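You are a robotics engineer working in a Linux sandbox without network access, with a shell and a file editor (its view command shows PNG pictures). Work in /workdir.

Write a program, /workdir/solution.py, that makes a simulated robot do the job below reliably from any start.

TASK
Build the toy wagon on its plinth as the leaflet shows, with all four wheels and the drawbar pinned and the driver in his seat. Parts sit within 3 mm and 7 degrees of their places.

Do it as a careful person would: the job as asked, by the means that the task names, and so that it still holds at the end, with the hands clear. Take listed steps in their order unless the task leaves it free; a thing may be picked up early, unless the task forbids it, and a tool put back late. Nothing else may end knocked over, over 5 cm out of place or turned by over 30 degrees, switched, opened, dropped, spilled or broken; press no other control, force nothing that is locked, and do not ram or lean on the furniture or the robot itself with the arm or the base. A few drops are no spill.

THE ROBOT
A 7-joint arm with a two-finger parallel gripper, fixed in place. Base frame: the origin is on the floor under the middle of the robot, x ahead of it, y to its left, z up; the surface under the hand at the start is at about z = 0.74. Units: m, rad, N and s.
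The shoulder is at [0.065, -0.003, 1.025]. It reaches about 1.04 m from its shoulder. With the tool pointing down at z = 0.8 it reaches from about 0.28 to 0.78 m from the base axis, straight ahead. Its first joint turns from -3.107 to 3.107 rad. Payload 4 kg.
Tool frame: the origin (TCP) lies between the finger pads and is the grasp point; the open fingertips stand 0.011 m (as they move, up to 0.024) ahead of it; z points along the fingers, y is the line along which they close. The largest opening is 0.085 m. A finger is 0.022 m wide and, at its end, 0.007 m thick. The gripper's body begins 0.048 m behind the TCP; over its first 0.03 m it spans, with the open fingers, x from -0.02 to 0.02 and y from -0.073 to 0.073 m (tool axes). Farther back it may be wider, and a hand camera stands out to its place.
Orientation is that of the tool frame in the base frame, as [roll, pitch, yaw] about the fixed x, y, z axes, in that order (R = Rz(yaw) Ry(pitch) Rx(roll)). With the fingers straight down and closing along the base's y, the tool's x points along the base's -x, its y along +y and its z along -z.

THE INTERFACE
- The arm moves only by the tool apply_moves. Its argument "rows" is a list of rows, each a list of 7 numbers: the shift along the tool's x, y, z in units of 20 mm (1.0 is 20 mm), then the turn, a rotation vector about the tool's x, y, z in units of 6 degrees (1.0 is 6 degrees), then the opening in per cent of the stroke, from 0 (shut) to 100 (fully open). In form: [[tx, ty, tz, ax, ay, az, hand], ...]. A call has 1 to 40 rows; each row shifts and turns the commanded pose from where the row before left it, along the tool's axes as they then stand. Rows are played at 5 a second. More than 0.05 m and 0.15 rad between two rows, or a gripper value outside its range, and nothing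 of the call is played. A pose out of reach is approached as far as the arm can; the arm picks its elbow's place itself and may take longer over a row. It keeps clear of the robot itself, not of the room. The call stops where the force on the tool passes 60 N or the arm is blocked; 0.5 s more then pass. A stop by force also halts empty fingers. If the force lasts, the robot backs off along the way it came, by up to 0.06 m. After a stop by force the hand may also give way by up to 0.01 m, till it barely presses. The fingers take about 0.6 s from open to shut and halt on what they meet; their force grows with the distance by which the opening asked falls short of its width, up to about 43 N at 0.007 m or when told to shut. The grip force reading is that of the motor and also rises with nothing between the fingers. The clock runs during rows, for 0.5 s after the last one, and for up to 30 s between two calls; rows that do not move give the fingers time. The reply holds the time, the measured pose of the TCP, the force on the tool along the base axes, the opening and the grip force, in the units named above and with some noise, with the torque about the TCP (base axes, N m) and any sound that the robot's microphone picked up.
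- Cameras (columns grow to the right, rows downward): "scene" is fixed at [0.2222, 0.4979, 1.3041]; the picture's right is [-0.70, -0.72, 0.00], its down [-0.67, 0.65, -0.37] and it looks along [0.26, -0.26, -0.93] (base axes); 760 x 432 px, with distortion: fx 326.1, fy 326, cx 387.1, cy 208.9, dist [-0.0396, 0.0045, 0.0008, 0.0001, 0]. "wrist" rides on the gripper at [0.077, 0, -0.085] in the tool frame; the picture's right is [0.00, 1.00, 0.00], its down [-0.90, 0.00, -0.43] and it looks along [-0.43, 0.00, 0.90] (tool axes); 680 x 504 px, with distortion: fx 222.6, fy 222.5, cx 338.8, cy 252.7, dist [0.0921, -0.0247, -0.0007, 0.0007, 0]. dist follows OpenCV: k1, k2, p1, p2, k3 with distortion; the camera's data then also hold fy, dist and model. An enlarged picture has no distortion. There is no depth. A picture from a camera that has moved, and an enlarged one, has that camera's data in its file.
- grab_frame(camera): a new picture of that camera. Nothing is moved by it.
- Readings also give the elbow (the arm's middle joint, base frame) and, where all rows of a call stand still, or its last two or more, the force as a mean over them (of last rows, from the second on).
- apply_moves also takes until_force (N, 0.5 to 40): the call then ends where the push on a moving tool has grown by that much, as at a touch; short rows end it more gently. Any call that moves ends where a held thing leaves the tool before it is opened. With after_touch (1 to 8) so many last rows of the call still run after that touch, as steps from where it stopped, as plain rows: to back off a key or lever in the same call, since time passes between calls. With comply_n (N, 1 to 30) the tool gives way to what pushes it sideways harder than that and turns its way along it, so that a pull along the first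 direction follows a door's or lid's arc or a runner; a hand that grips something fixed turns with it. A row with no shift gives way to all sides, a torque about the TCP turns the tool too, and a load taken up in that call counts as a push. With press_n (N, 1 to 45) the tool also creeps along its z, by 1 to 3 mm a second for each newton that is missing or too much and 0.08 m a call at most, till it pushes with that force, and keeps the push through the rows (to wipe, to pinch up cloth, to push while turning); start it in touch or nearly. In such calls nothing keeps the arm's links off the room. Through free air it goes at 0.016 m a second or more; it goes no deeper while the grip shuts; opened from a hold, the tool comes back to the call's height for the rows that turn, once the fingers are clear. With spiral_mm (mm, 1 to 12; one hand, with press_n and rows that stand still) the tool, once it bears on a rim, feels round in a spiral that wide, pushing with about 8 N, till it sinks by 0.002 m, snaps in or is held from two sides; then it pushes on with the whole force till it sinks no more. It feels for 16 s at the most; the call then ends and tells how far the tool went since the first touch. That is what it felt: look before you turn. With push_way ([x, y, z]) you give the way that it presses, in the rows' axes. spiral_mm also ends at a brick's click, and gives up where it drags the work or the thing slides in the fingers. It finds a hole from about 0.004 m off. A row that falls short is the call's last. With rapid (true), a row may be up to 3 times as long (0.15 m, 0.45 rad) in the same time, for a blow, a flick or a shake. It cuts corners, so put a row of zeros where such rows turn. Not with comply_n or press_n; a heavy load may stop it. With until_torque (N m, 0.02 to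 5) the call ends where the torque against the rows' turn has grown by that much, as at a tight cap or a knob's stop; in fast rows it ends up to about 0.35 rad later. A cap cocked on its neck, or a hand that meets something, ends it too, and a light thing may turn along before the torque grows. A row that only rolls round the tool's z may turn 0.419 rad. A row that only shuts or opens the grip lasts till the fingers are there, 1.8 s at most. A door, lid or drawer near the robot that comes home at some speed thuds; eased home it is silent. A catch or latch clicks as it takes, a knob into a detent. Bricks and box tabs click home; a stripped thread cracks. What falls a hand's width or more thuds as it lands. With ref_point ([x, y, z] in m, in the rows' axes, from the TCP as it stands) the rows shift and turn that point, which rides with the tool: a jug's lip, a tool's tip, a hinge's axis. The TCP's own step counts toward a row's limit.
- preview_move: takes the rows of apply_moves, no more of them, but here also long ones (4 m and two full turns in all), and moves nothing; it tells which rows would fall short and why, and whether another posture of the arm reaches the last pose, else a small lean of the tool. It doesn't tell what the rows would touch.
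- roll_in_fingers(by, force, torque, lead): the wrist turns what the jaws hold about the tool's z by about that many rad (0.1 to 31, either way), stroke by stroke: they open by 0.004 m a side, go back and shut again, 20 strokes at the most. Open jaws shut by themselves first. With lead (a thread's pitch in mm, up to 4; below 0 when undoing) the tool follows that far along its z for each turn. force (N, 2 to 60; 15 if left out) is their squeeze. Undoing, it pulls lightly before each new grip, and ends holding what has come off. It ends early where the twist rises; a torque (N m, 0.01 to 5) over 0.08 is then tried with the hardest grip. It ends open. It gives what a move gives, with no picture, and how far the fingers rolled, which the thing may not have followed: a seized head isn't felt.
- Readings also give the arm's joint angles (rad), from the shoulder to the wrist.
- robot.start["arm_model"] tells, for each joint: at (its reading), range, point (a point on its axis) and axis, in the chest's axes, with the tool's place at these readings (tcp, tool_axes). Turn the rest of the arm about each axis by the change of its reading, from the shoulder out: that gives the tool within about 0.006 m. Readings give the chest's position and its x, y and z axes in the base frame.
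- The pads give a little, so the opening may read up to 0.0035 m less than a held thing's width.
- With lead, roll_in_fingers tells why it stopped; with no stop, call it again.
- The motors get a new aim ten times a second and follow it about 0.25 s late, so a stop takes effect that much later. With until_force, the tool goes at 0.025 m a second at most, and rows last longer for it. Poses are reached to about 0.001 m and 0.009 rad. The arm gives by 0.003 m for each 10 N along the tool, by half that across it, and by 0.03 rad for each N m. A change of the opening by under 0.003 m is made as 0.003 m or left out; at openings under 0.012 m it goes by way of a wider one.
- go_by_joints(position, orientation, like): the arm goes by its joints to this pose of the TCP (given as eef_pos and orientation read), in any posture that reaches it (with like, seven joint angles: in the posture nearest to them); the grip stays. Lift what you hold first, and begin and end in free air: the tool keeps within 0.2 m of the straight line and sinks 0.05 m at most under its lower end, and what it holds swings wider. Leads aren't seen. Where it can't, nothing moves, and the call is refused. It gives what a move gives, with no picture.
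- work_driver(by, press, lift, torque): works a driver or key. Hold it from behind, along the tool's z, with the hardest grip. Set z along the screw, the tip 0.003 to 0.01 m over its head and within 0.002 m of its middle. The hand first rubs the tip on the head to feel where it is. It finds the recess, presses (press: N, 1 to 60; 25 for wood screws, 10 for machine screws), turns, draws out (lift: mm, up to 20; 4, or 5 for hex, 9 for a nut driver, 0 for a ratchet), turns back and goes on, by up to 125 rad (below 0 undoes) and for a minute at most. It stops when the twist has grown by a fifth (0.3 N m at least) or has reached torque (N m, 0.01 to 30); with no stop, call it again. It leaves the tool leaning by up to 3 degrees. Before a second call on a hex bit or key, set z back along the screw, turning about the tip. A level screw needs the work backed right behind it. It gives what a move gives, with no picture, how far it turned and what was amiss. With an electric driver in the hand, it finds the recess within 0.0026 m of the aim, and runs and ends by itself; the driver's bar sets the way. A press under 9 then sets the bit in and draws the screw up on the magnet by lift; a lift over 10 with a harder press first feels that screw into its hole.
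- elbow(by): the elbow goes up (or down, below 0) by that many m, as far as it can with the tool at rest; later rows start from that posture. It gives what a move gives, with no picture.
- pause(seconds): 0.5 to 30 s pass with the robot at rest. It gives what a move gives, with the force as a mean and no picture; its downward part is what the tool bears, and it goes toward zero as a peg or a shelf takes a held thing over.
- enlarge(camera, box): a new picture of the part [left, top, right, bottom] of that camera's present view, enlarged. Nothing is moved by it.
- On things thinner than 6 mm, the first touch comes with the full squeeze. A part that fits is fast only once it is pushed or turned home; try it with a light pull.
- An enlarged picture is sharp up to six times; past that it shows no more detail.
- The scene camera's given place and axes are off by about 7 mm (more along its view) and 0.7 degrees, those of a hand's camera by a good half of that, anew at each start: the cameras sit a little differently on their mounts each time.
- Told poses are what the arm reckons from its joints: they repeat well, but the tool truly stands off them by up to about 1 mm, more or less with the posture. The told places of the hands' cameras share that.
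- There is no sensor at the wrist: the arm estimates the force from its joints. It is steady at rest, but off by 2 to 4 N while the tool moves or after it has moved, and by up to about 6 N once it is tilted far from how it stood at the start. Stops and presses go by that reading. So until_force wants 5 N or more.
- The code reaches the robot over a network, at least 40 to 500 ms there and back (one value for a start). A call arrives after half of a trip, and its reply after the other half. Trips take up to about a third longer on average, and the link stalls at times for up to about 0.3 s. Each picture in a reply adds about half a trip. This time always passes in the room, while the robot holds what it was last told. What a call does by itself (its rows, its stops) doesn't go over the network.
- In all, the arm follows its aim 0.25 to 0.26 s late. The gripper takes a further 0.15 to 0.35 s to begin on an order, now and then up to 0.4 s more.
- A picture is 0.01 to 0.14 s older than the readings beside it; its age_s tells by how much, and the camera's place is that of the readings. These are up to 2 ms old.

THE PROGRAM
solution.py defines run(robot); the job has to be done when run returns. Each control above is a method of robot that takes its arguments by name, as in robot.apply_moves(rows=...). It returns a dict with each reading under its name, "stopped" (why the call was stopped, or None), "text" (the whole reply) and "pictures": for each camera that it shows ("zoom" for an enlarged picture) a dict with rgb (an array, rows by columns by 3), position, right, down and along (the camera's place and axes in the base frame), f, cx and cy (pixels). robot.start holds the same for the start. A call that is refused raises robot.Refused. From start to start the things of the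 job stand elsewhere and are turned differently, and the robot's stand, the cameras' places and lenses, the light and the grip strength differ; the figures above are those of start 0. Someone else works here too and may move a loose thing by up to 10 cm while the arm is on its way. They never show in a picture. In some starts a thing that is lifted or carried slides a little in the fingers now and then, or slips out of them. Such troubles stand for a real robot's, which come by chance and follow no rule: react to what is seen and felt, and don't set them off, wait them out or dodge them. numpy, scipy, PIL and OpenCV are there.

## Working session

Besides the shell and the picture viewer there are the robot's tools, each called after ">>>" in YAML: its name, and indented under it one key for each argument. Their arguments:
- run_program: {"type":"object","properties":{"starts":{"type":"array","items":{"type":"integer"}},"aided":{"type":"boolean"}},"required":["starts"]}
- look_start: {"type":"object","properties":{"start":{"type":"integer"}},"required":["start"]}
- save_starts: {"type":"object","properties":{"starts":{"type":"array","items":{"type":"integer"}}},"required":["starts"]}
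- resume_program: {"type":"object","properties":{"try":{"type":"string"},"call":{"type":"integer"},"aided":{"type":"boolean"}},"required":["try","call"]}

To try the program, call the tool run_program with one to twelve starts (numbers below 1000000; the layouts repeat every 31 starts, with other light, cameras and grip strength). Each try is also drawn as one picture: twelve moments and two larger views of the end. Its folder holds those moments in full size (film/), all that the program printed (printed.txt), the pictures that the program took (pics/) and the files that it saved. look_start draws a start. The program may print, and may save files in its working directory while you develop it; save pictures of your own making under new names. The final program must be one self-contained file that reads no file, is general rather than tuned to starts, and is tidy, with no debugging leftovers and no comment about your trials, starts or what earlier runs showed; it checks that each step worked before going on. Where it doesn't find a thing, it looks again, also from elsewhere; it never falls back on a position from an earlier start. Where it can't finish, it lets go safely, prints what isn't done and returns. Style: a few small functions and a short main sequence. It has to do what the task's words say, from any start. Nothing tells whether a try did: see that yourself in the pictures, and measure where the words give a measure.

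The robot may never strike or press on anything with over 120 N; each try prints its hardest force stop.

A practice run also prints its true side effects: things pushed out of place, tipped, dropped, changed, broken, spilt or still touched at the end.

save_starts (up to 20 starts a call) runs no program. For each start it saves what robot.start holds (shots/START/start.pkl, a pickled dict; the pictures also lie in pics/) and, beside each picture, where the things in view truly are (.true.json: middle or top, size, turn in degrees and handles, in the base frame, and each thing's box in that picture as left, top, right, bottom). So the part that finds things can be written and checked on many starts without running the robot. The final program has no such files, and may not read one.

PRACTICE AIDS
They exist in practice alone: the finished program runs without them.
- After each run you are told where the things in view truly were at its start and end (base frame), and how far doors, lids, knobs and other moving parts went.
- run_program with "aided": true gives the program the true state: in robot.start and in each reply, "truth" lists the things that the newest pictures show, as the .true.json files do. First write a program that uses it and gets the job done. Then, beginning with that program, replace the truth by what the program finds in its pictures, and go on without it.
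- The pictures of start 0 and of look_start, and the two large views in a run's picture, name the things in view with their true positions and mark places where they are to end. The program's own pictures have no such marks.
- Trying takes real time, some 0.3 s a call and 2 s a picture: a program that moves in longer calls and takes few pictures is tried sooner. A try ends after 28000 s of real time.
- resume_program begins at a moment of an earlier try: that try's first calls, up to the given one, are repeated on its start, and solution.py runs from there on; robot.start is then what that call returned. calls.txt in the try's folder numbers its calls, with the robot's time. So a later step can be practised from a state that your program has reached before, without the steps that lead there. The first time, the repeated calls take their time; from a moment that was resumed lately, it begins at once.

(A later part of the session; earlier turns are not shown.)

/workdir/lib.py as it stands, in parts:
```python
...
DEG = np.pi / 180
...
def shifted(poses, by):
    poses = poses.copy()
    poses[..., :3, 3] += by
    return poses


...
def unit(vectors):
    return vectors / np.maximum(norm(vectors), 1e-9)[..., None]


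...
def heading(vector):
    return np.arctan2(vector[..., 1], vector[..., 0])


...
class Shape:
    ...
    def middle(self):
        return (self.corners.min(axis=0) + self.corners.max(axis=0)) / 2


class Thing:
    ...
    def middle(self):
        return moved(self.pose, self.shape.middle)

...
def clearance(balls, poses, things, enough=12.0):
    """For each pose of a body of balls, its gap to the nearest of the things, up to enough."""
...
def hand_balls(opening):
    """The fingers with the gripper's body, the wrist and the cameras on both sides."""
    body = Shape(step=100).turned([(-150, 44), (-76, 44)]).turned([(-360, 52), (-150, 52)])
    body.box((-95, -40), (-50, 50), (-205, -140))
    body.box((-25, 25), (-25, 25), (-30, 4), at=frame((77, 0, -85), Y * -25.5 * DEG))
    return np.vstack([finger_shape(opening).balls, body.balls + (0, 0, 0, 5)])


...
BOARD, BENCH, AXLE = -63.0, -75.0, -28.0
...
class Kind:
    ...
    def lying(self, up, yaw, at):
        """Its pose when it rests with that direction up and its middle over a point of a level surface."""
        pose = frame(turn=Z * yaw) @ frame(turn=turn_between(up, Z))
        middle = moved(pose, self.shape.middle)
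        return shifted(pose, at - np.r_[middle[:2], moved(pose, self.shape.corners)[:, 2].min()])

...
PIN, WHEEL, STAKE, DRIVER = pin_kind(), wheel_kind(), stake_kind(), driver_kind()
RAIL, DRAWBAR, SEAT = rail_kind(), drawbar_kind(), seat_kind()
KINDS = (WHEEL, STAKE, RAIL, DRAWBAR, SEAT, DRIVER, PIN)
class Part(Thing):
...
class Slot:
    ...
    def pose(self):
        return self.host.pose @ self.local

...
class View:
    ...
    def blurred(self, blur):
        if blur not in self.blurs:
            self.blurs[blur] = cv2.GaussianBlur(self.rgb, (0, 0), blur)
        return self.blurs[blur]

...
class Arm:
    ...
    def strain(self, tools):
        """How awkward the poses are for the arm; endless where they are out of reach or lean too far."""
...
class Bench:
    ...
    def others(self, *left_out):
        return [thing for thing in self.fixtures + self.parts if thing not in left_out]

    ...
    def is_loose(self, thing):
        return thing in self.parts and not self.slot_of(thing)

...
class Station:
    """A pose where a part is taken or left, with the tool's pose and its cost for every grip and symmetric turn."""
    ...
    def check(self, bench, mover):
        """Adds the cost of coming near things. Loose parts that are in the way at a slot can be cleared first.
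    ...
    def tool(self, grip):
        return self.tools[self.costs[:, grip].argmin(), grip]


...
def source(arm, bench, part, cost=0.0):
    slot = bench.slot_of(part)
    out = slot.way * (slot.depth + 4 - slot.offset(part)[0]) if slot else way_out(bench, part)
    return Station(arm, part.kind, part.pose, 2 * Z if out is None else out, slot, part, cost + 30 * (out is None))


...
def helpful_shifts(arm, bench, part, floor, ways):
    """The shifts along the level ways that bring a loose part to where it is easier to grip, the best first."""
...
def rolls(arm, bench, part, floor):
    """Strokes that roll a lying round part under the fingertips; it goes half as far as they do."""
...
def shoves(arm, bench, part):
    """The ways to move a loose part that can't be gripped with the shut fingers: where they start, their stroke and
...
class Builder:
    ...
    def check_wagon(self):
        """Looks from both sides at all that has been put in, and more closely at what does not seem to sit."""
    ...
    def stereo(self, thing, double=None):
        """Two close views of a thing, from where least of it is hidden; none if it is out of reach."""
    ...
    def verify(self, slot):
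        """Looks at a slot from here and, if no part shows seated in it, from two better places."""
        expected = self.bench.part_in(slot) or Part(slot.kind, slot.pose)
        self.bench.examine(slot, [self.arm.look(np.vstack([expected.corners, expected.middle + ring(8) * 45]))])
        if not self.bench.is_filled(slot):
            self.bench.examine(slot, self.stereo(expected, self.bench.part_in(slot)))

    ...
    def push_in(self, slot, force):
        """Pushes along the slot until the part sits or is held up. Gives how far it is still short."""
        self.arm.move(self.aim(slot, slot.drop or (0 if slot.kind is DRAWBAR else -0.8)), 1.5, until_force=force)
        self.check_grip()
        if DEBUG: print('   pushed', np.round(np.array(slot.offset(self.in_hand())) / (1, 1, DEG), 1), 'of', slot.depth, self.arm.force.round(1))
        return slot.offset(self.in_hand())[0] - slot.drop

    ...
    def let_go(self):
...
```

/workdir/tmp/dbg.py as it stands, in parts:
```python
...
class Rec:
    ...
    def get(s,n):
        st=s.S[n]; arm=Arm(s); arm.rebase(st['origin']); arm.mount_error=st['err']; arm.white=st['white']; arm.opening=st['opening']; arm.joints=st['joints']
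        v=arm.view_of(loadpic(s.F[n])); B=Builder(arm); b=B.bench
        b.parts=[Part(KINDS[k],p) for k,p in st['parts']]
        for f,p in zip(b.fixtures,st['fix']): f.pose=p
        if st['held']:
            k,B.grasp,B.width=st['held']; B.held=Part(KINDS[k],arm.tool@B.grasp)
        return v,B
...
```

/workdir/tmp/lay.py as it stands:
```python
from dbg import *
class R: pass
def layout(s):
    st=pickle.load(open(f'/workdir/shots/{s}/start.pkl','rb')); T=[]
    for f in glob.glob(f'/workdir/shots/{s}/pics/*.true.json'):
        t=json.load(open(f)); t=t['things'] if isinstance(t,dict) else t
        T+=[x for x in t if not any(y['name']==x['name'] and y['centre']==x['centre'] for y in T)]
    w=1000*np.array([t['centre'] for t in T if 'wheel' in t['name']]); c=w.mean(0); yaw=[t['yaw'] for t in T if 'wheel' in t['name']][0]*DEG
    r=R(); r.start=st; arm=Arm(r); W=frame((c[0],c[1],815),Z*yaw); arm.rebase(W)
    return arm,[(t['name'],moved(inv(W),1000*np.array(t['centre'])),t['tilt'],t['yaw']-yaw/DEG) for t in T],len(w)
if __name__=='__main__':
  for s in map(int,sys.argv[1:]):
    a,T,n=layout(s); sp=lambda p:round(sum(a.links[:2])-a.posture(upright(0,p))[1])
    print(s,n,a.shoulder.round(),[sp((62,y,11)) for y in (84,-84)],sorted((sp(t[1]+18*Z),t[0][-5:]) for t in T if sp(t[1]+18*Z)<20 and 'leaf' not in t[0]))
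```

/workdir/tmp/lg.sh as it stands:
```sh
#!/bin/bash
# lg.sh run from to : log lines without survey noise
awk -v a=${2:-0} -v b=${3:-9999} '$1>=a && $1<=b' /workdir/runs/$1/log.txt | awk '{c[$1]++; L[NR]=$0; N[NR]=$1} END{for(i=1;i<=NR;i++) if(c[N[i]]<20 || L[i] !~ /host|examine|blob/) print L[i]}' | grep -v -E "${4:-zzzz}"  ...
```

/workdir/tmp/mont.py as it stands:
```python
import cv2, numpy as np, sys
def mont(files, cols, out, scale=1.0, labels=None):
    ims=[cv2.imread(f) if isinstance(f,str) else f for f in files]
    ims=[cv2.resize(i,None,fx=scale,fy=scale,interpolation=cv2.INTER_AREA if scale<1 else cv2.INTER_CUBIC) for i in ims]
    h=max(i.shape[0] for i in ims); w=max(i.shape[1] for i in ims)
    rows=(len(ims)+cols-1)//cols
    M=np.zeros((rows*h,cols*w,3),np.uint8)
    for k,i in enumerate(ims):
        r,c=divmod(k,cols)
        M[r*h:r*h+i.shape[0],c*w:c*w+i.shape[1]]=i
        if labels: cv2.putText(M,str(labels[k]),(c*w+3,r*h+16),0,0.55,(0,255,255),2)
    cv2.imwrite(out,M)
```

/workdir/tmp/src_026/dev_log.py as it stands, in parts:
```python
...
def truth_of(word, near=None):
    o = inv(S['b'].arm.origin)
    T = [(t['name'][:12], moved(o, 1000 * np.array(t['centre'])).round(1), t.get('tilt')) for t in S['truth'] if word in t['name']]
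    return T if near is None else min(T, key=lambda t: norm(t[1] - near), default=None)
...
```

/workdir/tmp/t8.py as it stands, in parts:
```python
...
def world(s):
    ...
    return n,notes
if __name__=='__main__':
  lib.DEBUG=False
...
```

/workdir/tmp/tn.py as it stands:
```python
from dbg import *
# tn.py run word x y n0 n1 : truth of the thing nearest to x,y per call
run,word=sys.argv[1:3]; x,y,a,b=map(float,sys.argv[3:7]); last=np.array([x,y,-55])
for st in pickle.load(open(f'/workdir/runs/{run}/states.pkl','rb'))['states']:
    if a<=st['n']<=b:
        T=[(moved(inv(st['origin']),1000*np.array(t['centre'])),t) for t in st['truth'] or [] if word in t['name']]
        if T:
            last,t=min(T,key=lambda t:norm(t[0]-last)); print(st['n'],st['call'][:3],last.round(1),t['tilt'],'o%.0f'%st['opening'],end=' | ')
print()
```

>>> resume_program:
  try: "031_start8"
  call: 606
  aided: true

```text
start 8: the program ran to its end; ended at 1371 s after 10 calls; force stops 0; side effects: wagon rail1 is still touched; picture: runs/033_start8/film.png
truly, at the start (base frame, m): wooden linchpin middle [0.285, 0.734, 0.759], turned 44.0 degrees; wooden linchpin middle [0.273, 0.554, 0.759], turned -80.0 degrees; wooden linchpin middle [0.639, 0.066, 0.759], turned -107.0 degrees; wooden linchpin middle [0.676, 0.092, 0.759], turned 110.0 degrees; wagon wheel middle [0.323, 0.526, 0.783], turned 42.0 degrees; wagon wheel middle [0.39, 0.586, 0.783], turned 42.0 degrees; wagon wheel middle [0.584, 0.236, 0.783], turned 42.0 degrees; wagon wheel middle [0.651, 0.296, 0.783], turned 42.0 degrees; turned stake middle [0.231, 0.645, 0.789], turned -48.0 degrees; turned stake middle [0.265, 0.675, 0.789], turned -48.0 degrees; turned stake middle [0.261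, 0.612, 0.789], turned -48.0 degrees; turned stake middle [0.295, 0.642, 0.789], turned -48.0 degrees; side rail middle [0.516, 0.298, 0.757], turned 125.0 degrees; side rail middle [0.8, 0.172, 0.757], turned 63.0 degrees; drawbar middle [0.228, 0.442, 0.757], turned 64.0 degrees; wagon seat middle [0.328, 0.298, 0.773], turned -67.0 degrees
truly, at the end (base frame, m): wooden linchpin middle [0.426, 0.356, 0.812], turned 41.0 degrees; wooden linchpin middle [0.487, 0.514, 0.79], turned 98.0 degrees; wooden linchpin middle [0.59, 0.399, 0.79], turned 76.0 degrees; wooden linchpin middle [0.497, 0.316, 0.79], turned 119.0 degrees; wagon wheel middle [0.406, 0.419, 0.787], turned 42.0 degrees; wagon wheel middle [0.498, 0.501, 0.787], turned -138.0 degrees; wagon wheel middle [0.486, 0.329, 0.787], turned -138.0 degrees; wagon wheel middle [0.579, 0.411, 0.787], turned 42.0 degrees; turned stake middle [0.468, 0.431, 0.837], turned -81.0 degrees; turned stake middle [0.504, 0.388, 0.837], turned 27.0 degrees; turned stake middle [0.572, 0.449, 0.837], turned -33.0 degrees; turned stake middle [0.534, 0.49, 0.837], turned -82.0 degrees; side rail middle [0.501, 0.46, 0.865], turned -48.0 degrees; side rail middle [0.8, 0.172, 0.757], turned 63.0 degrees; drawbar middle [0.397, 0.33, 0.792], turned -48.0 degrees; wagon seat middle [0.472, 0.197, 0.776], turned -48.0 degrees
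608:push [35.8 27.3 70.7] [1.3 0.4 5.5] [([-8.9, -28.0, 21.9], 0), ([82.5, -28.0, 21.9], 0)]  | 610:again [35.5 27.4 70.5] [0.1 0.4 3.2] [([-8.9, -28.0, 21.9], 0), ([82.5, -28.0, 21.9], 0)]  | 612:again [36.1 27.2 71.8] [ 0.8 -0.   3.7] [([-8.9, -28.0, 21.9], 0), ([82.5, -28.0, 21.9], 0)]  | 614:again [35.6 27.  71.9] [0.8 0.1 6.4] [([-8.9, -28.0, 21.9], 0), ([82.5, -28.0, 21.9], 0)]  | 616:again [36.1 27.1 71.8] [-0.2 -0.5  6.5] [([-8.9, -28.0, 21.9], 0), ([82.5, -28.0, 21.9], 0)]  | 10 calls 55s cpu 0s
```

```bash
cd /workdir && cat > src/dev_x.py <<'E'
RESUME=('031_start8',607)
def EXPERIMENT(B):
    arm=B.arm; slot=B.bench.places[14]
    def rep(tag):
        print(tag, arm.tool[:3,3].round(1), arm.force.round(1), [(t[1].tolist(),t[2]) for t in truth_of('stake') if t[1][1]<20 or t[2]>5])
    rep('now'); print('T', arm.robot.start['text'][:900].replace('\n',' / '))
    B.push_in(slot,8); B.let_go(); B.verify(slot); B.check_wagon(); B.stereo(Part(STAKE,STAKE.lying(X,0,np.array([-10,0,0]))))
E
./build.sh src/dev_log.py src/dev_x.py; grep -v '^$' src/30_vision.py
```

```text
# ---------------------------------------------------------------- seeing
# For each colour, the ranges of its warmth, log(r / b), and its redness, log(r b / g g), once the jig is made neutral.
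HUES = np.array([(-0.2, 0.2, -0.2, 0.2), (0.22, 0.95, -0.35, 0.15), (0.24, 1.0, -0.03, 0.27), (0.5, 9, 0.4, 9),
                 (-9, -0.36, -0.5, 0.5), (0.8, 9, -9, -0.4)])
def likeness(rgb, colour):
    """From 0 to 1, how much the pixels look like the colour."""
    logs, hues = np.log(rgb + 5), HUES[colour]
    warmth, redness = logs @ np.float32([1, 0, -1]), logs @ np.float32([1, -2, 1])
    inside = np.minimum(np.minimum(warmth - hues[..., 0], hues[..., 1] - warmth),
                        np.minimum(redness - hues[..., 2], hues[..., 3] - redness))
    return np.clip(0.5 + inside / 0.14, 0, 1)
class View:
    """A picture without distortion, with the poses of the camera and the fingers as it was taken."""
    def __init__(self, picture, camera, fingers, white):
        self.rgb = (picture["rgb"] / white).astype(np.float32)
        self.f, self.centre = picture["f"], np.array([picture["cx"], picture["cy"]])
        self.size = np.array(self.rgb.shape[1::-1])
        self.camera, self.fingers = camera, fingers
        self.blurs = {}
    @property
    def eye(self):
        return self.camera[:3, 3]
    def pixels(self, points):
        local = moved(inv(self.camera), points)
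        return self.centre + self.f * local[..., :2] / np.maximum(local[..., 2:], 1)
    def ray(self, pixel):
        return unit(self.camera[:3, :3] @ np.r_[(pixel - self.centre) / self.f, 1])
    def at_height(self, pixel, height):
        ray = self.ray(pixel)
        return self.eye + ray * (height - self.eye[2]) / min(ray[2], -0.01)
    def grain(self, point):
        """How long a pixel is at the point."""
        return max((point - self.eye) @ self.camera[:3, 2], 1) / self.f
    def blurred(self, blur):
        if blur not in self.blurs:
            self.blurs[blur] = cv2.GaussianBlur(self.rgb, (0, 0), blur)
        return self.blurs[blur]
    def colours(self, pixels, blur=0.7):
        return cv2.remap(self.blurred(blur), pixels.astype(np.float32), None, cv2.INTER_LINEAR,
                         borderMode=cv2.BORDER_REPLICATE)
    def shows(self, points, things=()):
        """Which of the points are in the picture, with neither the fingers nor the things before them."""
        pixels = self.pixels(points)
        seen = np.all((pixels > 3) & (pixels < self.size - 4), axis=1)
        for thing in (self.fingers, *things):
            outline = self.pixels(thing.corners)
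            near = seen & np.all((pixels > outline.min(axis=0) - 15) & (pixels < outline.max(axis=0) + 15), axis=1)
            if near.any():
                ahead = points[near] + 2.5 * unit(self.eye - points[near])
                seen[near] = ~thing.hides(ahead, self.eye, 0.6)
        return seen
    def draw(self, mask, thing, colours=None, origin=0, scale=1.0):
        """Paints a thing into a mask: 1 where it shows one of the colours (any, if none is given), else 0."""
        pieces = [(moved(inv(self.camera) @ thing.pose, corners), own) for corners, own in thing.shape.hulls]
        for local, own in sorted(pieces, key=lambda piece: -norm(piece[0].mean(axis=0))):
            ahead, behind = local[local[:, 2] > 5][:, None], local[local[:, 2] <= 5]
            cuts = ahead + (behind - ahead) * (ahead[..., 2:] - 5) / (ahead[..., 2:] - behind[:, 2:])
            local = np.hstack([ahead, cuts]).reshape(-1, 3)
            if len(local):
                pixels = (self.centre + self.f * local[:, :2] / local[:, 2:] - origin) * scale
                outline = cv2.convexHull(np.round(pixels * 8).astype(np.int32))
                cv2.fillConvexPoly(mask, outline, int(colours is None or own in colours), shift=3)
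        return mask
def visible_edges(thing, view, others):
    """The edge samples that the view should show: points, outward normals across the line of sight, colours, sorts."""
    edges = thing.shape.edges
    sight = unit(moved(inv(thing.pose), view.eye) - edges[:, :3])
    one, other = dot(sight, edges[:, 6:9]), dot(sight, edges[:, 9:12])
    sorts = np.where((one * other < 0) & (edges[:, 13] != RIM), OUTLINE, edges[:, 13])
    keep = np.choose(sorts.astype(int), [one * other < 0, np.minimum(one, other) > 0.15, one > 0.2])
    away = np.where(((one > other) | (sorts == RIM))[:, None], edges[:, 9:12], edges[:, 6:9])[keep]
    edges, sorts, out = edges[keep], sorts[keep], unit(np.cross(edges[keep, 3:6], sight[keep]))
    out = (out * np.sign(dot(out, away))[:, None]) @ thing.pose[:3, :3].T
    points = moved(thing.pose, edges[:, :3])
    off = moved(thing.pose, edges[:, :3] + 0.3 * unit(edges[:, 6:9] + edges[:, 9:12]))
    keep = view.shows(points, others) & ~thing.hides(off + 0.2 * out * (sorts == OUTLINE)[:, None], view.eye, 0)
    return points[keep], out[keep], edges[keep, 12].astype(int), sorts[keep]
def match_edges(thing, view, others, reach):
    """Looks for each visible edge sample within reach. Gives points, normals, how far along its normal each edge
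    was found, whether it was found, and how long a pixel is there."""
    points, out, colours, sorts = visible_edges(thing, view, others)
    if not len(points):
        return points, out, np.zeros(0), np.zeros(0, bool), np.ones(0)
    pixels = view.pixels(points)
    across = unit((out @ view.camera[:3, :3])[:, :2])
    grain = 0.1 / dot(view.pixels(points + 0.1 * out) - pixels, across)
    stride = max(1, int(round(reach / np.median(grain) / 12)))
    span = int(np.clip(reach / np.median(grain) / stride, 3, 18))
    steps = np.arange(-span - 3, span + 4) * stride
    track = pixels[:, None] + steps[:, None] * across[:, None]
    beside = (across @ [[0, 1], [-1, 0]])[:, None] * 1.5
    rgb = sum(view.colours(track + k * beside, 0.7 * min(stride, 3)) for k in (-1, 0, 1)) / 3
    like = likeness(rgb, colours[:, None])
    slope = norm(rgb[:, 2:] - rgb[:, :-2])
    strength = slope / (norm(rgb[:, 1:-1]) + 40)
    before, here, after = slope[:, 1:-3], slope[:, 2:-2], slope[:, 3:-1]
    merit = np.sqrt(strength[:, 2:-2]) * ((here >= before) & (here > after) & (strength[:, 2:-2] > 0.025))
    merit *= norm(rgb[:, 6:] - rgb[:, :-6]) > 0.05 * (norm(rgb[:, 3:-3]) + 40)
    merit *= like[:, :-6] * (1 - 0.6 * like[:, 6:] * (sorts == OUTLINE)[:, None])
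    merit *= (sorts != RIM)[:, None] | (norm(rgb[:, 5:-1]) < norm(rgb[:, 1:-5]))
    merit *= np.exp(-0.7 * np.linspace(-1, 1, 2 * span + 1) ** 2)
    best = np.arange(len(points)), merit.argmax(axis=1)
    fine = (after[best] - before[best]) / np.maximum(4 * here[best] - 2 * before[best] - 2 * after[best], 1e-6)
    return points, out, (steps[3:-3][best[1]] + stride * np.clip(fine, -1, 1)) * grain, merit[best] > 0.03, grain
def levers(pivot, points, normals):
    """How far the points go along their normals for a shift and turn of the pivot's frame."""
    normals = normals @ pivot[:3, :3]
    return np.hstack([normals, np.cross(moved(inv(pivot), points), normals)])
def robust_step(rows, gaps, noise, state, spread, reach):
    """The change of state that closes most of the gaps, where the state is expected within spread of 0."""
    step, share = np.zeros(len(state)), min(1.0, 60 / max(len(gaps), 1))
    for scale in (reach, reach / 2, reach / 4, reach / 6):
        scale = np.maximum(scale, 1.5 * noise)
        weights = share / np.maximum(noise, scale / 3) ** 2 / (1 + ((gaps - rows @ step) / scale) ** 2) ** 2
        step = np.linalg.solve(rows.T * weights @ rows + np.diag(spread ** -2.0),
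                               rows.T @ (weights * gaps) - state / spread ** 2)
    return step
def reaches(first):
    return [first] + [first * 0.6 ** k for k in range(12) if first * 0.6 ** k > 0.6] + [0.6, 0.5]
def edge_count(thing, views, others):
    return sum(len(visible_edges(thing, view, others)[0]) for view in views)
def fit(thing, views, spread, others=(), reach=4.0, pivot=None, least=0):
    """Fits a thing's edges to the views, which may disagree a little. spread tells by how much the thing may be off,
    in mm and degrees along the pivot's axes. Gives the pose and the share of the edge samples, counted as so many
    at least, that lie where they should."""
    pivot = frame(thing.middle) if pivot is None else pivot
    spread = np.r_[spread[:3], np.radians(spread[3:]), [0.6 if len(views) > 1 else 0.001] * 3 * len(views)]
    state, pose = 0 * spread, thing.pose
    if not views:
        return pose, 0.0
    for reach in reaches(reach):
        matches = [match_edges(Thing(thing.shape, shifted(pose, slack)), view, others, reach)
                   for view, slack in zip(views, state[6:].reshape(-1, 3))]
        points, out, gaps, found, grain = (np.concatenate(column) for column in zip(*matches))
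        if found.sum() < 12:
            return thing.pose, 0.0
        rows = np.hstack([levers(pivot @ frame(state[:3]), points, out), block_diag(*(match[1] for match in matches))])
        step = robust_step(rows[found], gaps[found], 0.06 + 0.4 * grain[found], state, spread, reach)
        state += step
        pose = pivot @ frame(state[:3], state[3:6]) @ inv(pivot) @ thing.pose
    return pose, np.sum(found & (np.abs(gaps - rows @ step) < 0.3 + 0.8 * grain)) / max(len(found), least)
def fit_mount(chassis, views):
    """Fits the chassis and the error of the camera's mounting together, to views with the hand turned differently."""
    spread = np.array([20, 20, 0.1, 0.004, 0.004, 0.2, 6, 6, 6, 0.015, 0.015, 0.015])
    state, start, cameras = np.zeros(12), chassis.pose, [view.camera for view in views]
    for reach in [9.0, *reaches(9.0)]:
        columns = []
        for view in views:
            points, out, gaps, found, grain = match_edges(chassis, view, (), reach)
            rows = np.hstack([levers(chassis.pose, points, out), -levers(view.camera, points, out)])
            columns.append((rows, gaps, found, grain))
        rows, gaps, found, grain = (np.concatenate(column) for column in zip(*columns))
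        state += robust_step(rows[found], gaps[found], 0.4 * grain[found], state, spread, reach)
        chassis.pose, error = start @ frame(state[:3], state[3:6]), frame(state[6:9], state[9:])
        for view, camera in zip(views, cameras):
            view.camera = camera @ error
    return error, np.mean(found & (np.abs(gaps) < 0.3 + 0.8 * grain))
def plan_view(view, pose, xs, ys):
    """The picture laid out on the xy plane of a pose, at one pixel a millimetre."""
    x, y = np.meshgrid(np.arange(*xs, dtype=np.float32), np.arange(*ys, dtype=np.float32))
    pixels = view.pixels(moved(pose, np.dstack([x, y, 0 * x])))
    return view.colours(pixels) * np.all((pixels > 0) & (pixels < view.size), axis=-1)[..., None]
def spot_deck(view, height):
    """The pose of the deck from the pattern of its holes, or None; height is about where its top is."""
    corner = np.round(view.eye[:2]) - 700
    plan = plan_view(view, frame((*corner, height)), (0, 1400), (0, 1400))
    filled = cv2.morphologyEx(plan, cv2.MORPH_CLOSE, np.ones((17, 17), np.uint8))
    dark = (plan[..., 0] < 0.68 * filled[..., 0]) & (filled[..., 0] > 1.25 * filled[..., 2])
    _, _, stats, centres = cv2.connectedComponentsWithStats(dark.astype(np.uint8))
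    centres = centres[(stats[:, 4] > 8) & (stats[:, 2:4].max(axis=1) < 20)] + corner
    if len(centres) < 6:
        return None
    spots, holes, tree = centres @ (1, 1j), DECK_HOLES @ (1, 1j), cKDTree(centres)
    best, pose = 0, None
    for a, b in ((1, 4), (2, 3), (3, 6)):
        turns = (spots[None] - spots[:, None]) / (holes[b] - holes[a])
        for i, j in np.argwhere(np.abs(np.abs(turns) - 1) < 0.15):
            expected = spots[i] + turns[i, j] * (holes - holes[a])
            misses, nearest = tree.query(np.column_stack([expected.real, expected.imag]))
            merit = np.sum(np.maximum(3 - misses, 0))
            if np.sum(misses < 2.5) >= 6 and merit > best:
                turn, at = np.polyfit(holes[misses < 2.5], spots[nearest[misses < 2.5]], 1)
                middle = view.eye + ((at.real, at.imag, height) - view.eye) / abs(turn)
                best, pose = merit, frame(middle, Z * np.angle(turn))
    return pose
```

>>> resume_program:
  try: "031_start8"
  call: 607
  aided: true

```text
start 8: the program ran to its end; ended at 1438 s after 38 calls; force stops 0; side effects: none; picture: runs/034_start8/film.png
truly, at the start (base frame, m): wooden linchpin middle [0.285, 0.734, 0.759], turned 44.0 degrees; wooden linchpin middle [0.273, 0.554, 0.759], turned -80.0 degrees; wooden linchpin middle [0.639, 0.066, 0.759], turned -107.0 degrees; wooden linchpin middle [0.676, 0.092, 0.759], turned 110.0 degrees; wagon wheel middle [0.323, 0.526, 0.783], turned 42.0 degrees; wagon wheel middle [0.39, 0.586, 0.783], turned 42.0 degrees; wagon wheel middle [0.584, 0.236, 0.783], turned 42.0 degrees; wagon wheel middle [0.651, 0.296, 0.783], turned 42.0 degrees; turned stake middle [0.231, 0.645, 0.789], turned -48.0 degrees; turned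 stake middle [0.265, 0.675, 0.789], turned -48.0 degrees; turned stake middle [0.261, 0.612, 0.789], turned -48.0 degrees; turned stake middle [0.295, 0.642, 0.789], turned -48.0 degrees; side rail middle [0.516, 0.298, 0.757], turned 125.0 degrees; side rail middle [0.8, 0.172, 0.757], turned 63.0 degrees; drawbar middle [0.228, 0.442, 0.757], turned 64.0 degrees; wagon seat middle [0.328, 0.298, 0.773], turned -67.0 degrees
truly, at the end (base frame, m): wooden linchpin middle [0.426, 0.356, 0.812], turned 41.0 degrees; wooden linchpin middle [0.486, 0.514, 0.79], turned 98.0 degrees; wooden linchpin middle [0.589, 0.398, 0.79], turned 76.0 degrees; wooden linchpin middle [0.394, 0.431, 0.79], turned 55.0 degrees; wooden linchpin middle [0.497, 0.316, 0.79], turned 119.0 degrees; wagon wheel middle [0.405, 0.419, 0.787], turned -138.0 degrees; wagon wheel middle [0.498, 0.501, 0.787], turned -138.0 degrees; wagon wheel middle [0.486, 0.328, 0.787], turned -139.0 degrees; wagon wheel middle [0.578, 0.411, 0.787], turned 42.0 degrees; turned stake middle [0.467, 0.43, 0.837], turned -87.0 degrees; turned stake middle [0.472, 0.416, 0.822], turned 116.0 degrees; turned stake middle [0.571, 0.449, 0.837], turned -34.0 degrees; turned stake middle [0.534, 0.49, 0.837], turned -80.0 degrees; side rail middle [0.501, 0.46, 0.864], turned -48.0 degrees; side rail middle [0.8, 0.172, 0.757], turned 63.0 degrees; drawbar middle [0.397, 0.33, 0.792], turned -48.0 degrees
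608:now [35.9 27.9 71.2] [ 1.2 -0.4  7.7] [([-14.0, 14.2, 6.9], 90), ([81.8, -27.3, 21.9], 0)] | 608:T clock: 1350.8 / eef_pos: [0.4999, 0.4594, 0.8862] / orientation: [-3.138, 0.013, 0.738] / wrist_force: [1.2, 0.3, 8.1] / ft_torque: [-0.39, 0.53, 0.06] / opening: 0.0199 / gripper_force: 39.6 / joint angles: [0.735, 0.935, -0.18, 0.904, 0.145, 1.323, -0.14] / elbow: [0.3151, 0.2219, 1.2749] / joints allow a turn about the tool's z of: [3.316, -3.491] / chest position: [0.0, -0.0, 1.0249] / chest axes: [[1.0, 0.0, 0.0001], [0.0, 1.0, 0.0001], [-0.0001, -0.0001, 1.0]] | 38 calls 78s cpu 20s
```

```bash
cd /workdir; cd tmp; export OMP_NUM_THREADS=1; ./lg.sh 034_start8 0 9999 'host|loose|track|examine (wheel|linch)' | tail -22; python - <<'E'
from dbg import *
R=Rec('034_start8'); print(list(R.S))
ims=[];L=[]
for n in list(R.S)[1:3]+list(R.S)[-2:]:
    v,B=R.get(n); rgb=v.blurred(1.5); lg=np.log(rgb+5)
    w=lg@np.float32([1,0,-1]); r=lg@np.float32([1,-2,1])
    ims+= [np.clip(v.rgb[...,::-1]*1.1,0,255).astype(np.uint8), cv2.applyColorMap(np.clip((w-0.1)/0.9*255,0,255).astype(np.uint8),cv2.COLORMAP_JET), cv2.applyColorMap(np.clip((r+0.35)/0.5*255,0,255).astype(np.uint8),cv2.COLORMAP_JET)]; L+=[str(n),'warm','red']
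mont(ims,3,'/workdir/tmp/a.png',0.6,L)
E
```

```text
 608 now [35.9 27.9 71.2] [1.2 -0.4 7.7] [([-14, 14.2, 6.9], 90), ([81.8, -27.3, 21.9], 0)]
 608 T clock: 1350.8 / eef_pos: [0.4999, 0.4594, 0.8862] / orientation: [-3.138, 0.013, 0.738] / wrist_force: [1.2, 0.3, 8.1] / ft_torque: [-0.39, 0.53, 0.06] / opening: 
 609 pushed [0.6 0.3 0.2] of 12 [-0.4 -1.3 8.7]
 613 examine side rail [37. 28. 49.] [0.6 0.2 0.4] 0.92
 621 examine stake [-8. -28. -12.] [1.3 4.2 6.1] 0.1
 621 examine side rail [37. 28. 49.] [0.3 0.1 0.3] 0.88
 621 examine side rail [37. -28. 49.] [0. 0. 0.] 0
 621 blob linchpin [41.6 -39.7 -39.7] [0.4 0.07 0.91] 0.13
 621 blob stake [113.9 128.9 -58. ] [0.98 -0.14 0.13] 0.42
 621 blob stake [-199.5 -560.8 -69.1] [0.99 0.02 0.12] 0.33
 621 blob stake [112.4 -137.4 -55.6] [1. -0.03 -0. ] 0.31
 621 blob stake [-284.1 213.2 -67.6] [1. 0.01 0. ] 0.28
 621 blob stake [33.5 -60.1 7.4] [1. -0. 0.] 0.06
 625 blob stake [117.3 103.3 -55.6] [0.99 -0.11 0. ] 0.14
 625 blob stake [117.4 89.3 -59.9] [0.99 -0.05 0.1 ] 0.15
 633 blob stake [114.6 -172.8 -55. ] [1. -0. -0.05] 0.12
 633 blob stake [116.2 -170.8 -55.7] [1. 0. -0.] 0.11
 637 blob stake [-237.6 197. -55.5] [1. 0.02 0. ] 0.25
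 641 blob linchpin [49.6 -42.9 4.1] [0.91 0.09 -0.41] 0.09
 641 blob stake [115.6 -72. -55.6] [1. 0.06 0. ] 0.14
 641 blob stake [53.1 -36.6 6.2] [0.99 -0.05 0.16] 0.05
 641 blob stake [116.8 -66.3 -61.6] [0.99 0.11 -0.07] 0.08
[613, 615, 617, 619, 621, 623, 625, 627, 629, 631, 633, 635, 637, 639, 641, 643, 645]
```

View /workdir/tmp/a.png

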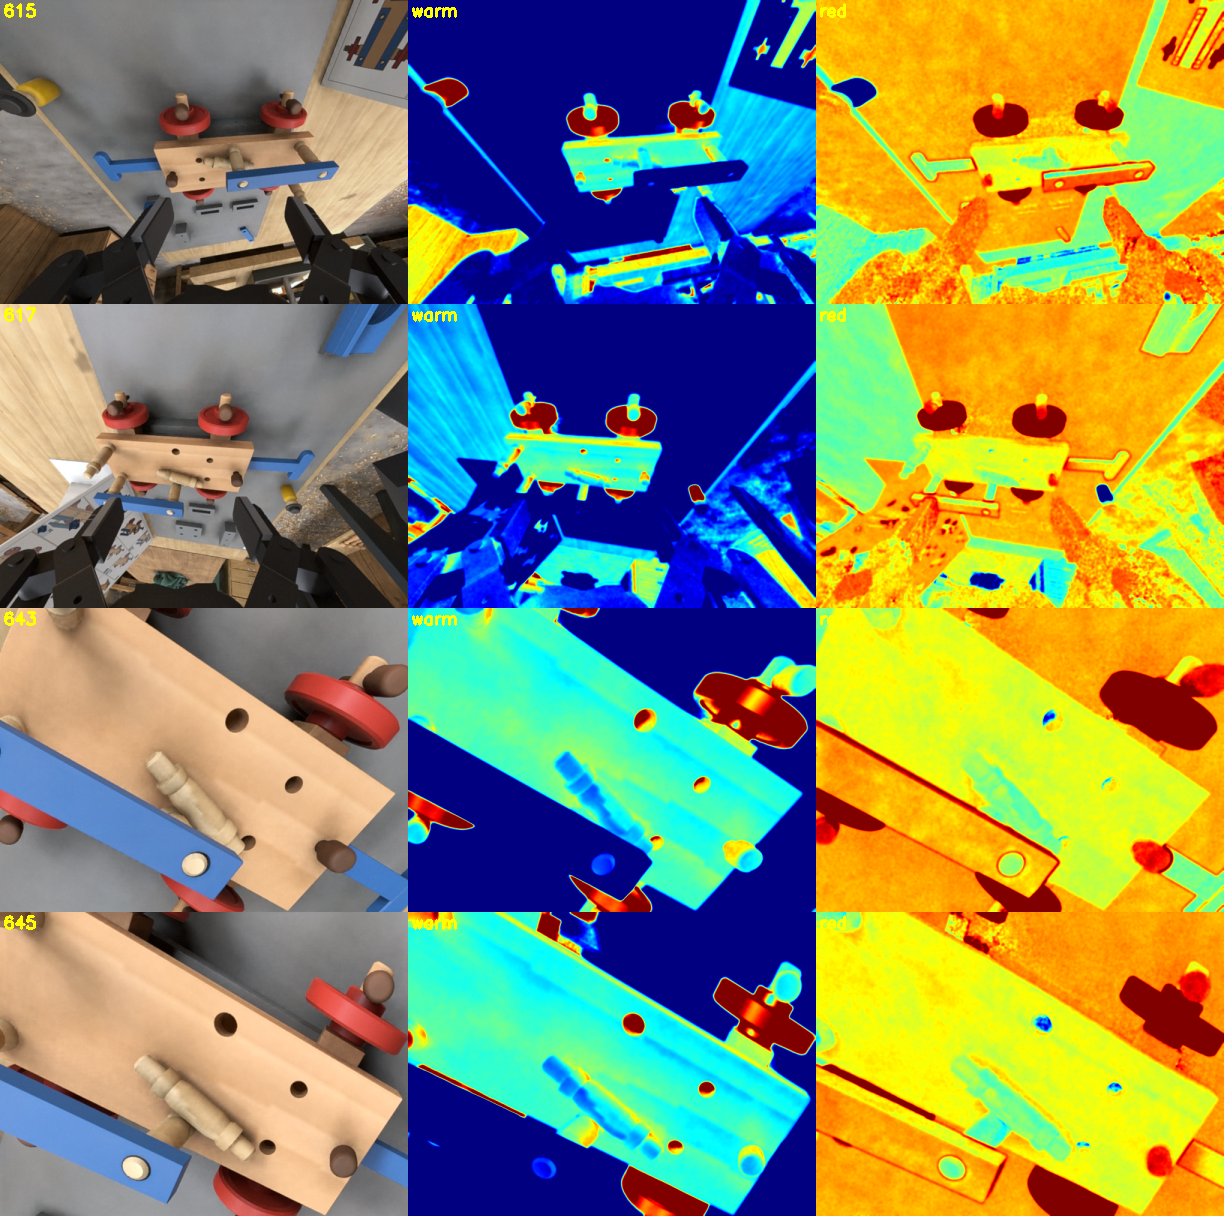

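```bash
cd /workdir/tmp; export OMP_NUM_THREADS=1; ./lg.sh 031_start2 560 640 'host|loose|track|examine (wheel|linch)' | head -40; python tn.py 031_start2 stake 1 170 604 614; cat mc.py
```

```text
 563 examine stake [82. -27. -12.] [0.4 0.1 0.5] 0.89
 563 STEP 12 stake
 563 route 12.2 [([5, 346, -59], 6, [-8, 28, -12])]
 565 examine stake [7. 345. -59.] [-0.6 0.3 0.2] 0.96
 569 shut 14.7 of 15 [-0.2 -0.5 0.1] [-1. 2. 1.7]
 571 stopped: row 8: the held thing left the tool; the commande
 571 Setback: the stake has slipped out of the fingers
 584 STEP 12 stake
 584 route 12.2 [([-39, 347, -60], 7, [-8, 28, -12])]
 586 examine stake [-38. 346. -59.] [-0.4 0.3 0.3] 0.93
 590 shut 14.7 of 15 [0. -0.3 -0.3] [-0.8 0.1 1.6]
 594 in hand [0.1 -0. 0. ] [-0.1 0.8 -0.1] 0.85 1
 597 pushed [-0.3 0.3 0.4] of 12 [-1.1 0.7 2.4]
 601 examine stake [-8. 28. -12.] [-0.4 0.4 0.4] 0.83
 601 STEP 13 stake
 601 route 33.2 [([0, 205, -56], 26, [-3, -261, -56]), ([-3, -261, -56], 16, [-8, -28, -12])]
 605 blob stake [0.5 170.9 -55.6] [1. 0.05 -0. ] 0.9
 605 STEP 13 stake
 605 route 33.4 [([-1, 205, -56], 26, [-3, -261, -56]), ([-3, -261, -56], 16, [-8, -28, -12])]
 609 stopped: row 9: force
 609 touched [0.3 0.3 -12.3] [-1.71 3.14 0.6 ]
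 610 Setback: the fingers meet something on their way to the stake
 624 STEP 13 stake
 624 route 33.5 [([1, 205, -55], 27, [-3, -261, -56]), ([-3, -261, -56], 16, [-8, -28, -12])]
 628 blob stake [0.5 170.5 -55.6] [1. 0.01 0. ] 0.9
 628 STEP 13 stake
 628 Setback: no way is found to take the stake
604 app [  0.8 170.  -55. ] 90 o85 | 605 enl [  0.8 170.  -55. ] 90 o85 | 606 app [  0.8 170.  -55. ] 90 o85 | 607 enl [  0.8 170.  -55. ] 90 o45 | 608 app [  0.8 170.  -55. ] 90 o45 | 609 app [  0.8 170.  -55. ] 90 o20 | 610 app [  0.8 170.  -55. ] 90 o20 | 611 elb [  0.8 170.  -55. ] 90 o20 | 612 app [  0.8 170.  -55. ] 90 o20 | 613 enl [  0.8 170.  -55. ] 90 o85 | 614 app [  0.8 170.  -55. ] 90 o85 | 
from t8 import *
import multiprocessing as mp
lib.DEBUG=False
mode=sys.argv[1]
if mode!='a':
    lib.PLAY=float(sys.argv[2])
    if 'n' not in mode: PIN.grip([(0,0,14)],5,Y,-X,4.5,(8,),4); PIN.grip([(0,0,14),(0,0,1)],5,Y,-X,3,(0,8,20,32,45),5); PIN.grip([(0,0,38.5)],14,Y,-X,3.5,(0,8,20,32,45),3); PIN.grip([(0,0,49)],14,Y,-X,3.5,(0,8),3)
    if 's' in mode: PIN.same=np.array([frame(turn=Z*a*DEG) for a in (0,8,-8,15,-15,22,-22)])
B=world(1); b=B.bench
b.parts=[p for p in b.parts if p.kind is STAKE]+[Part(WHEEL,s.pose) for s in b.places[:4]]+[Part(SEAT,b.holders[-1].pose)]
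def cost(p):
    st=Station(B.arm,PIN,p.pose,2*Z,None,p); st.check(b,p); return st.costs.min()
def one(seed):
    r=np.random.default_rng(seed)
    while True:
        x,y,a,tip=r.uniform(-210,95),r.uniform(-420,420),r.uniform(0,360),r.random()<.5
        p=Part(PIN,PIN.lying(PIN.ups[3 if tip else 0],a*DEG,np.array([x,y,BOARD])))
        if abs(y)>105 and clearance(p.shape.balls,p.pose,b.others())[0]>0.3 and ('w' not in mode or clearance(p.shape.balls,p.pose,b.others())[0]<5): break
    c=cost(p); roll=0
    if not np.isfinite(c):
        roll=99; p=Part(PIN,PIN.lying(X,a*DEG,np.array([x,y,BOARD]))); side=np.cross(Z,p.pose[:3,2]); ok={1:True,-1:True}
        for d in range(4,60,4):
            for sg in (1,-1):
                q=Part(PIN,shifted(p.pose,side*d*sg)); ok[sg]&=clearance(q.shape.balls,q.pose,b.others())[0]>0
                if ok[sg] and cost(q)<12: roll=min(roll,d)
            if roll<99: break
    return x,y,heading(p.pose[:3,2])/DEG,tip,c,roll
with mp.Pool() as P: Rr=np.array(P.map(one,range(600)))
print(mode,'inf',np.mean(~np.isfinite(Rr[:,4])).round(3),'unsolved',np.mean(Rr[:,5]==99).round(3)); print(Rr[Rr[:,5]==99][:,:3].round().astype(int).tolist())

for run,n in (('026_start3',388),('026_start3',423),('026_start2',425),('026_start2',441),('026_start17',471),('026_start17',507),('026_start12',410),('026_start19',471),('026_start27',427)):
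    B=after(run,n); b=B.bench
    print([round(float(cost(p)),1) for p in b.parts if p.kind is PIN and b.is_loose(p)],end=' ')
print()
```

```bash
cd /workdir/tmp; export OMP_NUM_THREADS=1; python - <<'E'
from dbg import *
R=Rec('031_start2'); v,B=R.get(628); b=B.bench; arm=B.arm
p=[p for p in b.parts if p.kind is STAKE and b.is_loose(p)][0]; print(p.middle,p.pose[:3,2])
side=unit(np.cross(Z,p.pose[:3,2]))
print(helpful_shifts(arm,b,p,b.floors[1],(side,-side)))
for d in range(0,50,5):
    q=shifted(p.pose,-Y*d); print(d,round(Station(arm,STAKE,q,2*Z,part=p).check(b,p),1),clearance(p.shape.balls,q,b.others(p),30).round(1),end='; ')
balls, things = hand_balls(0), b.others(p) + b.floors[1:]
for start,stroke,press in list(rolls(arm,b,p,b.floors[1]))[::2]:
    path = [shifted(start, stroke * share) for share in np.linspace(0, 1, 8)]
    rises = np.array([shifted(pose, rise * Z) for pose in (start, path[-1]) for rise in (15, 30, 50)])
    print(arm.strain(rises).max().round(1), clearance(balls, [*path, *rises], things, 5).min().round(1), clearance(balls, rises[:3], [p], 3).min(),end=' | ')
print([ (f.pose[:3,3].round(1)) for f in b.fixtures[3:7]])
print(len(list(shoves(arm,b,p))))
E
```

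```text
[  1.56 171.34 -55.41] [ 0.02 -1.   -0.  ]
[]
0 6.6 [-0.5]; 5 1.1 [-0.4]; 10 1.0 [-0.3]; 15 1.0 [1.8]; 20 1.0 [2.3]; 25 1.0 [2.7]; 30 1.0 [6.2]; 35 1.0 [10.6]; 40 1.0 [15.3]; 45 1.0 [20.2]; [array([ -50.5, -194. ,  -51.1]), array([-49.4, 196.1, -51.1]), array([  39. , -194. ,  -51.1]), array([ 40.1, 196.2, -51.1])]
0
```

```bash
cd /workdir/tmp; export OMP_NUM_THREADS=1; cp -r ../src src_031; cat > mc3.py <<'E'
from t8 import *
import multiprocessing as mp
# mc3.py kindname count [layout] : dropped parts; can they be got out (by shoves if need be)?
lib.DEBUG=False
kind=next(k for k in KINDS if sys.argv[1] in k.name); N=int(sys.argv[2])
B=world(int(sys.argv[3]) if len(sys.argv)>3 else 2); b=B.bench
last=max(i for i,s in enumerate(b.places) if s.kind is kind)
def setup(r):
    first=min(i for i,s in enumerate(b.places) if s.kind is kind); upto=r.integers(first,last+1)
    b.parts=[Part(s.kind,s.pose) for s in b.places[:upto]]
    b.parts+=[Part(h.kind,h.pose) for h in b.holders if h.kind is STAKE][:max(0,min(4,13-upto))]
    while True:
        x,y,a=r.uniform(-215,105),np.clip(r.normal(0,220),-430,430),r.uniform(0,360)
        up=kind.ups[r.integers(len(kind.ups))] if kind in(SEAT,DRIVER,RAIL) else kind.ups[0] if kind is not PIN or r.random()<.5 else kind.ups[3]
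        deck=abs(x)<90 and abs(y)<30
        p=Part(kind,kind.lying(up,a*DEG,np.array([x,y,0 if deck else BOARD])))
        gap=lambda q:clearance(p.shape.balls,q,b.others(b.chassis if deck else None))[0]
        if gap(p.pose)>0.3 and (deck or abs(y)>45 or abs(x)>100): break
    way=unit(np.r_[r.normal(size=2),0]); far=r.exponential(15)
    if kind.is_round and abs(p.pose[2,2])<.5: way=unit(np.cross(Z,p.pose[:3,2]))*r.choice((-1,1)); far=r.exponential(40)
    for _ in range(int(far)):
        m=p.middle+way
        if gap(shifted(p.pose,way))<0 or not(-215<m[0]<105 and abs(m[1])<430) or (deck and (abs(m[1])>30 or abs(m[0])>90)): break
        p.pose=shifted(p.pose,way)
    b.parts.append(p); return p,upto
def one(seed):
    p,upto=setup(np.random.default_rng(seed)); info=(upto,*p.middle.round().astype(int).tolist(),int(heading(p.pose[:3,2] if abs(p.pose[2,2])<.7 else p.pose[:3,0])/DEG),p.pose[2,:3].round(1).tolist() if kind in (SEAT,DRIVER,RAIL) else '')
    for k in range(5):
        c=source(B.arm,b,p).check(b,p)
        if c<25: break
        s=next(shoves(B.arm,b,p),None)
        if s is None: break
        p.pose=shifted(p.pose,s[1]/2 if s[2] else s[1]-5*unit(s[1]))
    return info,k,c
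if __name__=='__main__':
    t=time.time()
    with mp.Pool(2) as P: Rr=P.map(one,range(N),1)
    print(kind.name,'direct',np.mean([k==0 and c<25 for _,k,c in Rr]).round(2),'shoved',np.mean([k>0 and c<25 for _,k,c in Rr]).round(2),'risky',np.mean([25<=c<1e9 for _,k,c in Rr]).round(2),'none',np.mean([c>1e9 for _,k,c in Rr]).round(2),'%.0fs'%(time.time()-t))
    print(' '.join(('%d:%s%s'%(i,str(n).replace(' ','').replace(",''",''),'r' if c<1e9 else '')) for i,(n,k,c) in enumerate(Rr) if c>=25)[:900])
E
for k in stake linch wheel rail drawbar seat driver; do timeout 250 python mc3.py $k 100; done
```

```text
stake direct 0.78 shoved 0.13 risky 0.0 none 0.09 4s
1:(np.int64(11),88,69,-56,161) 12:(np.int64(12),74,170,-56,-115) 17:(np.int64(12),-171,34,-56,40) 35:(np.int64(10),-60,277,-56,160) 51:(np.int64(11),-103,15,-56,-99) 67:(np.int64(13),-197,-32,-56,-72) 68:(np.int64(11),89,186,-56,-133) 83:(np.int64(12),-215,-14,-56,-69) 97:(np.int64(10),-77,-99,-56,172)
linchpin direct 0.91 shoved 0.06 risky 0.0 none 0.03 8s
1:(np.int64(6),88,68,-56,161) 51:(np.int64(6),-79,11,-58,-99) 66:(np.int64(9),-33,-68,-56,44)
wheel direct 0.98 shoved 0.0 risky 0.01 none 0.01 17s
74:(np.int64(0),98,-68,-51,7) 78:(np.int64(2),-91,-57,-51,136)r
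side rail direct 0.33 shoved 0.0 risky 0.0 none 0.67 35s
0:(np.int64(15),-137,146,-53,-84,[0.0,1.0,0.0]) 2:(np.int64(15),-174,-31,-53,150,[0.0,1.0,0.0]) 4:(np.int64(15),-100,-430,-53,-115,[0.0,1.0,0.0]) 6:(np.int64(14),-105,-430,-53,44,[0.0,1.0,0.0]) 7:(np.int64(15),-40,-297,-53,-164,[0.0,1.0,0.0]) 9:(np.int64(14),0,-130,-53,-140,[0.0,1.0,0.0]) 13:(np.int64(15),-196,91,-53,130,[0.0,1.0,0.0]) 14:(np.int64(14),-191,65,-53,174,[0.0,1.0,0.0]) 15:(np.int64(15),52,-323,-53,-73,[0.0,1.0,0.0]) 16:(np.int64(15),-209,-79,-53,-23,[0.0,1.0,0.0]) 18:(np.int64(15),-63,430,-53,22,[0.0,1.0,0.0]) 19:(np.int64(15),-14,-258,-53,69,[0.0,1.0,0.0]) 20:(np.int64(15),-86,-106,-53,-54,[0.0,1.0,0.0]) 21:(np.int64(14),-22,-409,-53,-57,[0.0,1.0,0.0]) 25:(np.int64(15),-194,222,-53,-93,[0.0,1.0,0.0]) 30:(np.int64(14),35,430,-53,27,[0.0,1.0,0.0]) 31:(np.int64(15),-193,134,-53,80,[0.0,1.0,0.0]) 32:(np.int64(15),-12,-411,-53,-101,[0.0,1.0,0.0]) 33:(np.int64(15),-153,62,-53,-2
drawbar direct 0.97 shoved 0.01 risky 0.0 none 0.02 19s
17:(np.int64(8),55,74,-58,-159) 86:(np.int64(8),-94,-29,-58,98)
seat direct 0.61 shoved 0.08 risky 0.04 none 0.27 69s
0:(np.int64(16),-214,-430,-35,-77,[0.0,1.0,0.0]) 1:(np.int64(16),-115,98,-35,27,[0.0,-1.0,0.0]) 7:(np.int64(16),-15,66,-35,-170,[0.0,1.0,0.0]) 13:(np.int64(16),79,-425,-35,21,[0.0,-1.0,0.0]) 17:(np.int64(16),-151,3,-45,-139,[-0.6,0.0,0.8]) 21:(np.int64(16),-176,-57,-35,-26,[0.0,-1.0,0.0]) 25:(np.int64(16),-163,25,-48,-102,[1.0,0.0,0.0]) 36:(np.int64(16),-149,-62,-35,51,[0.0,-1.0,0.0]) 37:(np.int64(16),22,-95,-35,114,[0.0,-1.0,0.0]) 39:(np.int64(16),17,-288,-35,-7,[0.0,1.0,0.0]) 40:(np.int64(16),-108,-202,-35,173,[0.0,1.0,0.0]) 41:(np.int64(16),53,239,-35,94,[0.0,1.0,0.0]) 47:(np.int64(16),20,20,15,167,[-1.0,0.0,0.0]) 49:(np.int64(16),-15,430,-35,-11,[0.0,-1.0,0.0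]) 54:(np.int64(16),-150,-28,-35,-61,[0.0,1.0,0.0]) 55:(np.int64(16),38,-429,-35,-11,[0.0,1.0,0.0]) 57:(np.int64(16),11,117,-35,32,[0.0,-1.0,0.0]) 60:(np.int64(16),-132,-62,-35,109,[0.0,-1.0,0.0]) 65:(np.int64(16),-198,41,-35,-13
driver direct 0.85 shoved 0.1 risky 0.0 none 0.05 27s
0:(np.int64(17),46,79,-36,-141,[0.0,0.0,1.0]) 25:(np.int64(17),-210,9,-52,-102,[1.0,0.0,0.0]) 36:(np.int64(17),-115,-9,-52,141,[1.0,0.0,0.0]) 86:(np.int64(17),-22,-53,-37,-138,[0.0,0.0,1.0]) 99:(np.int64(17),-54,-87,-52,4,[1.0,0.0,0.0])
```

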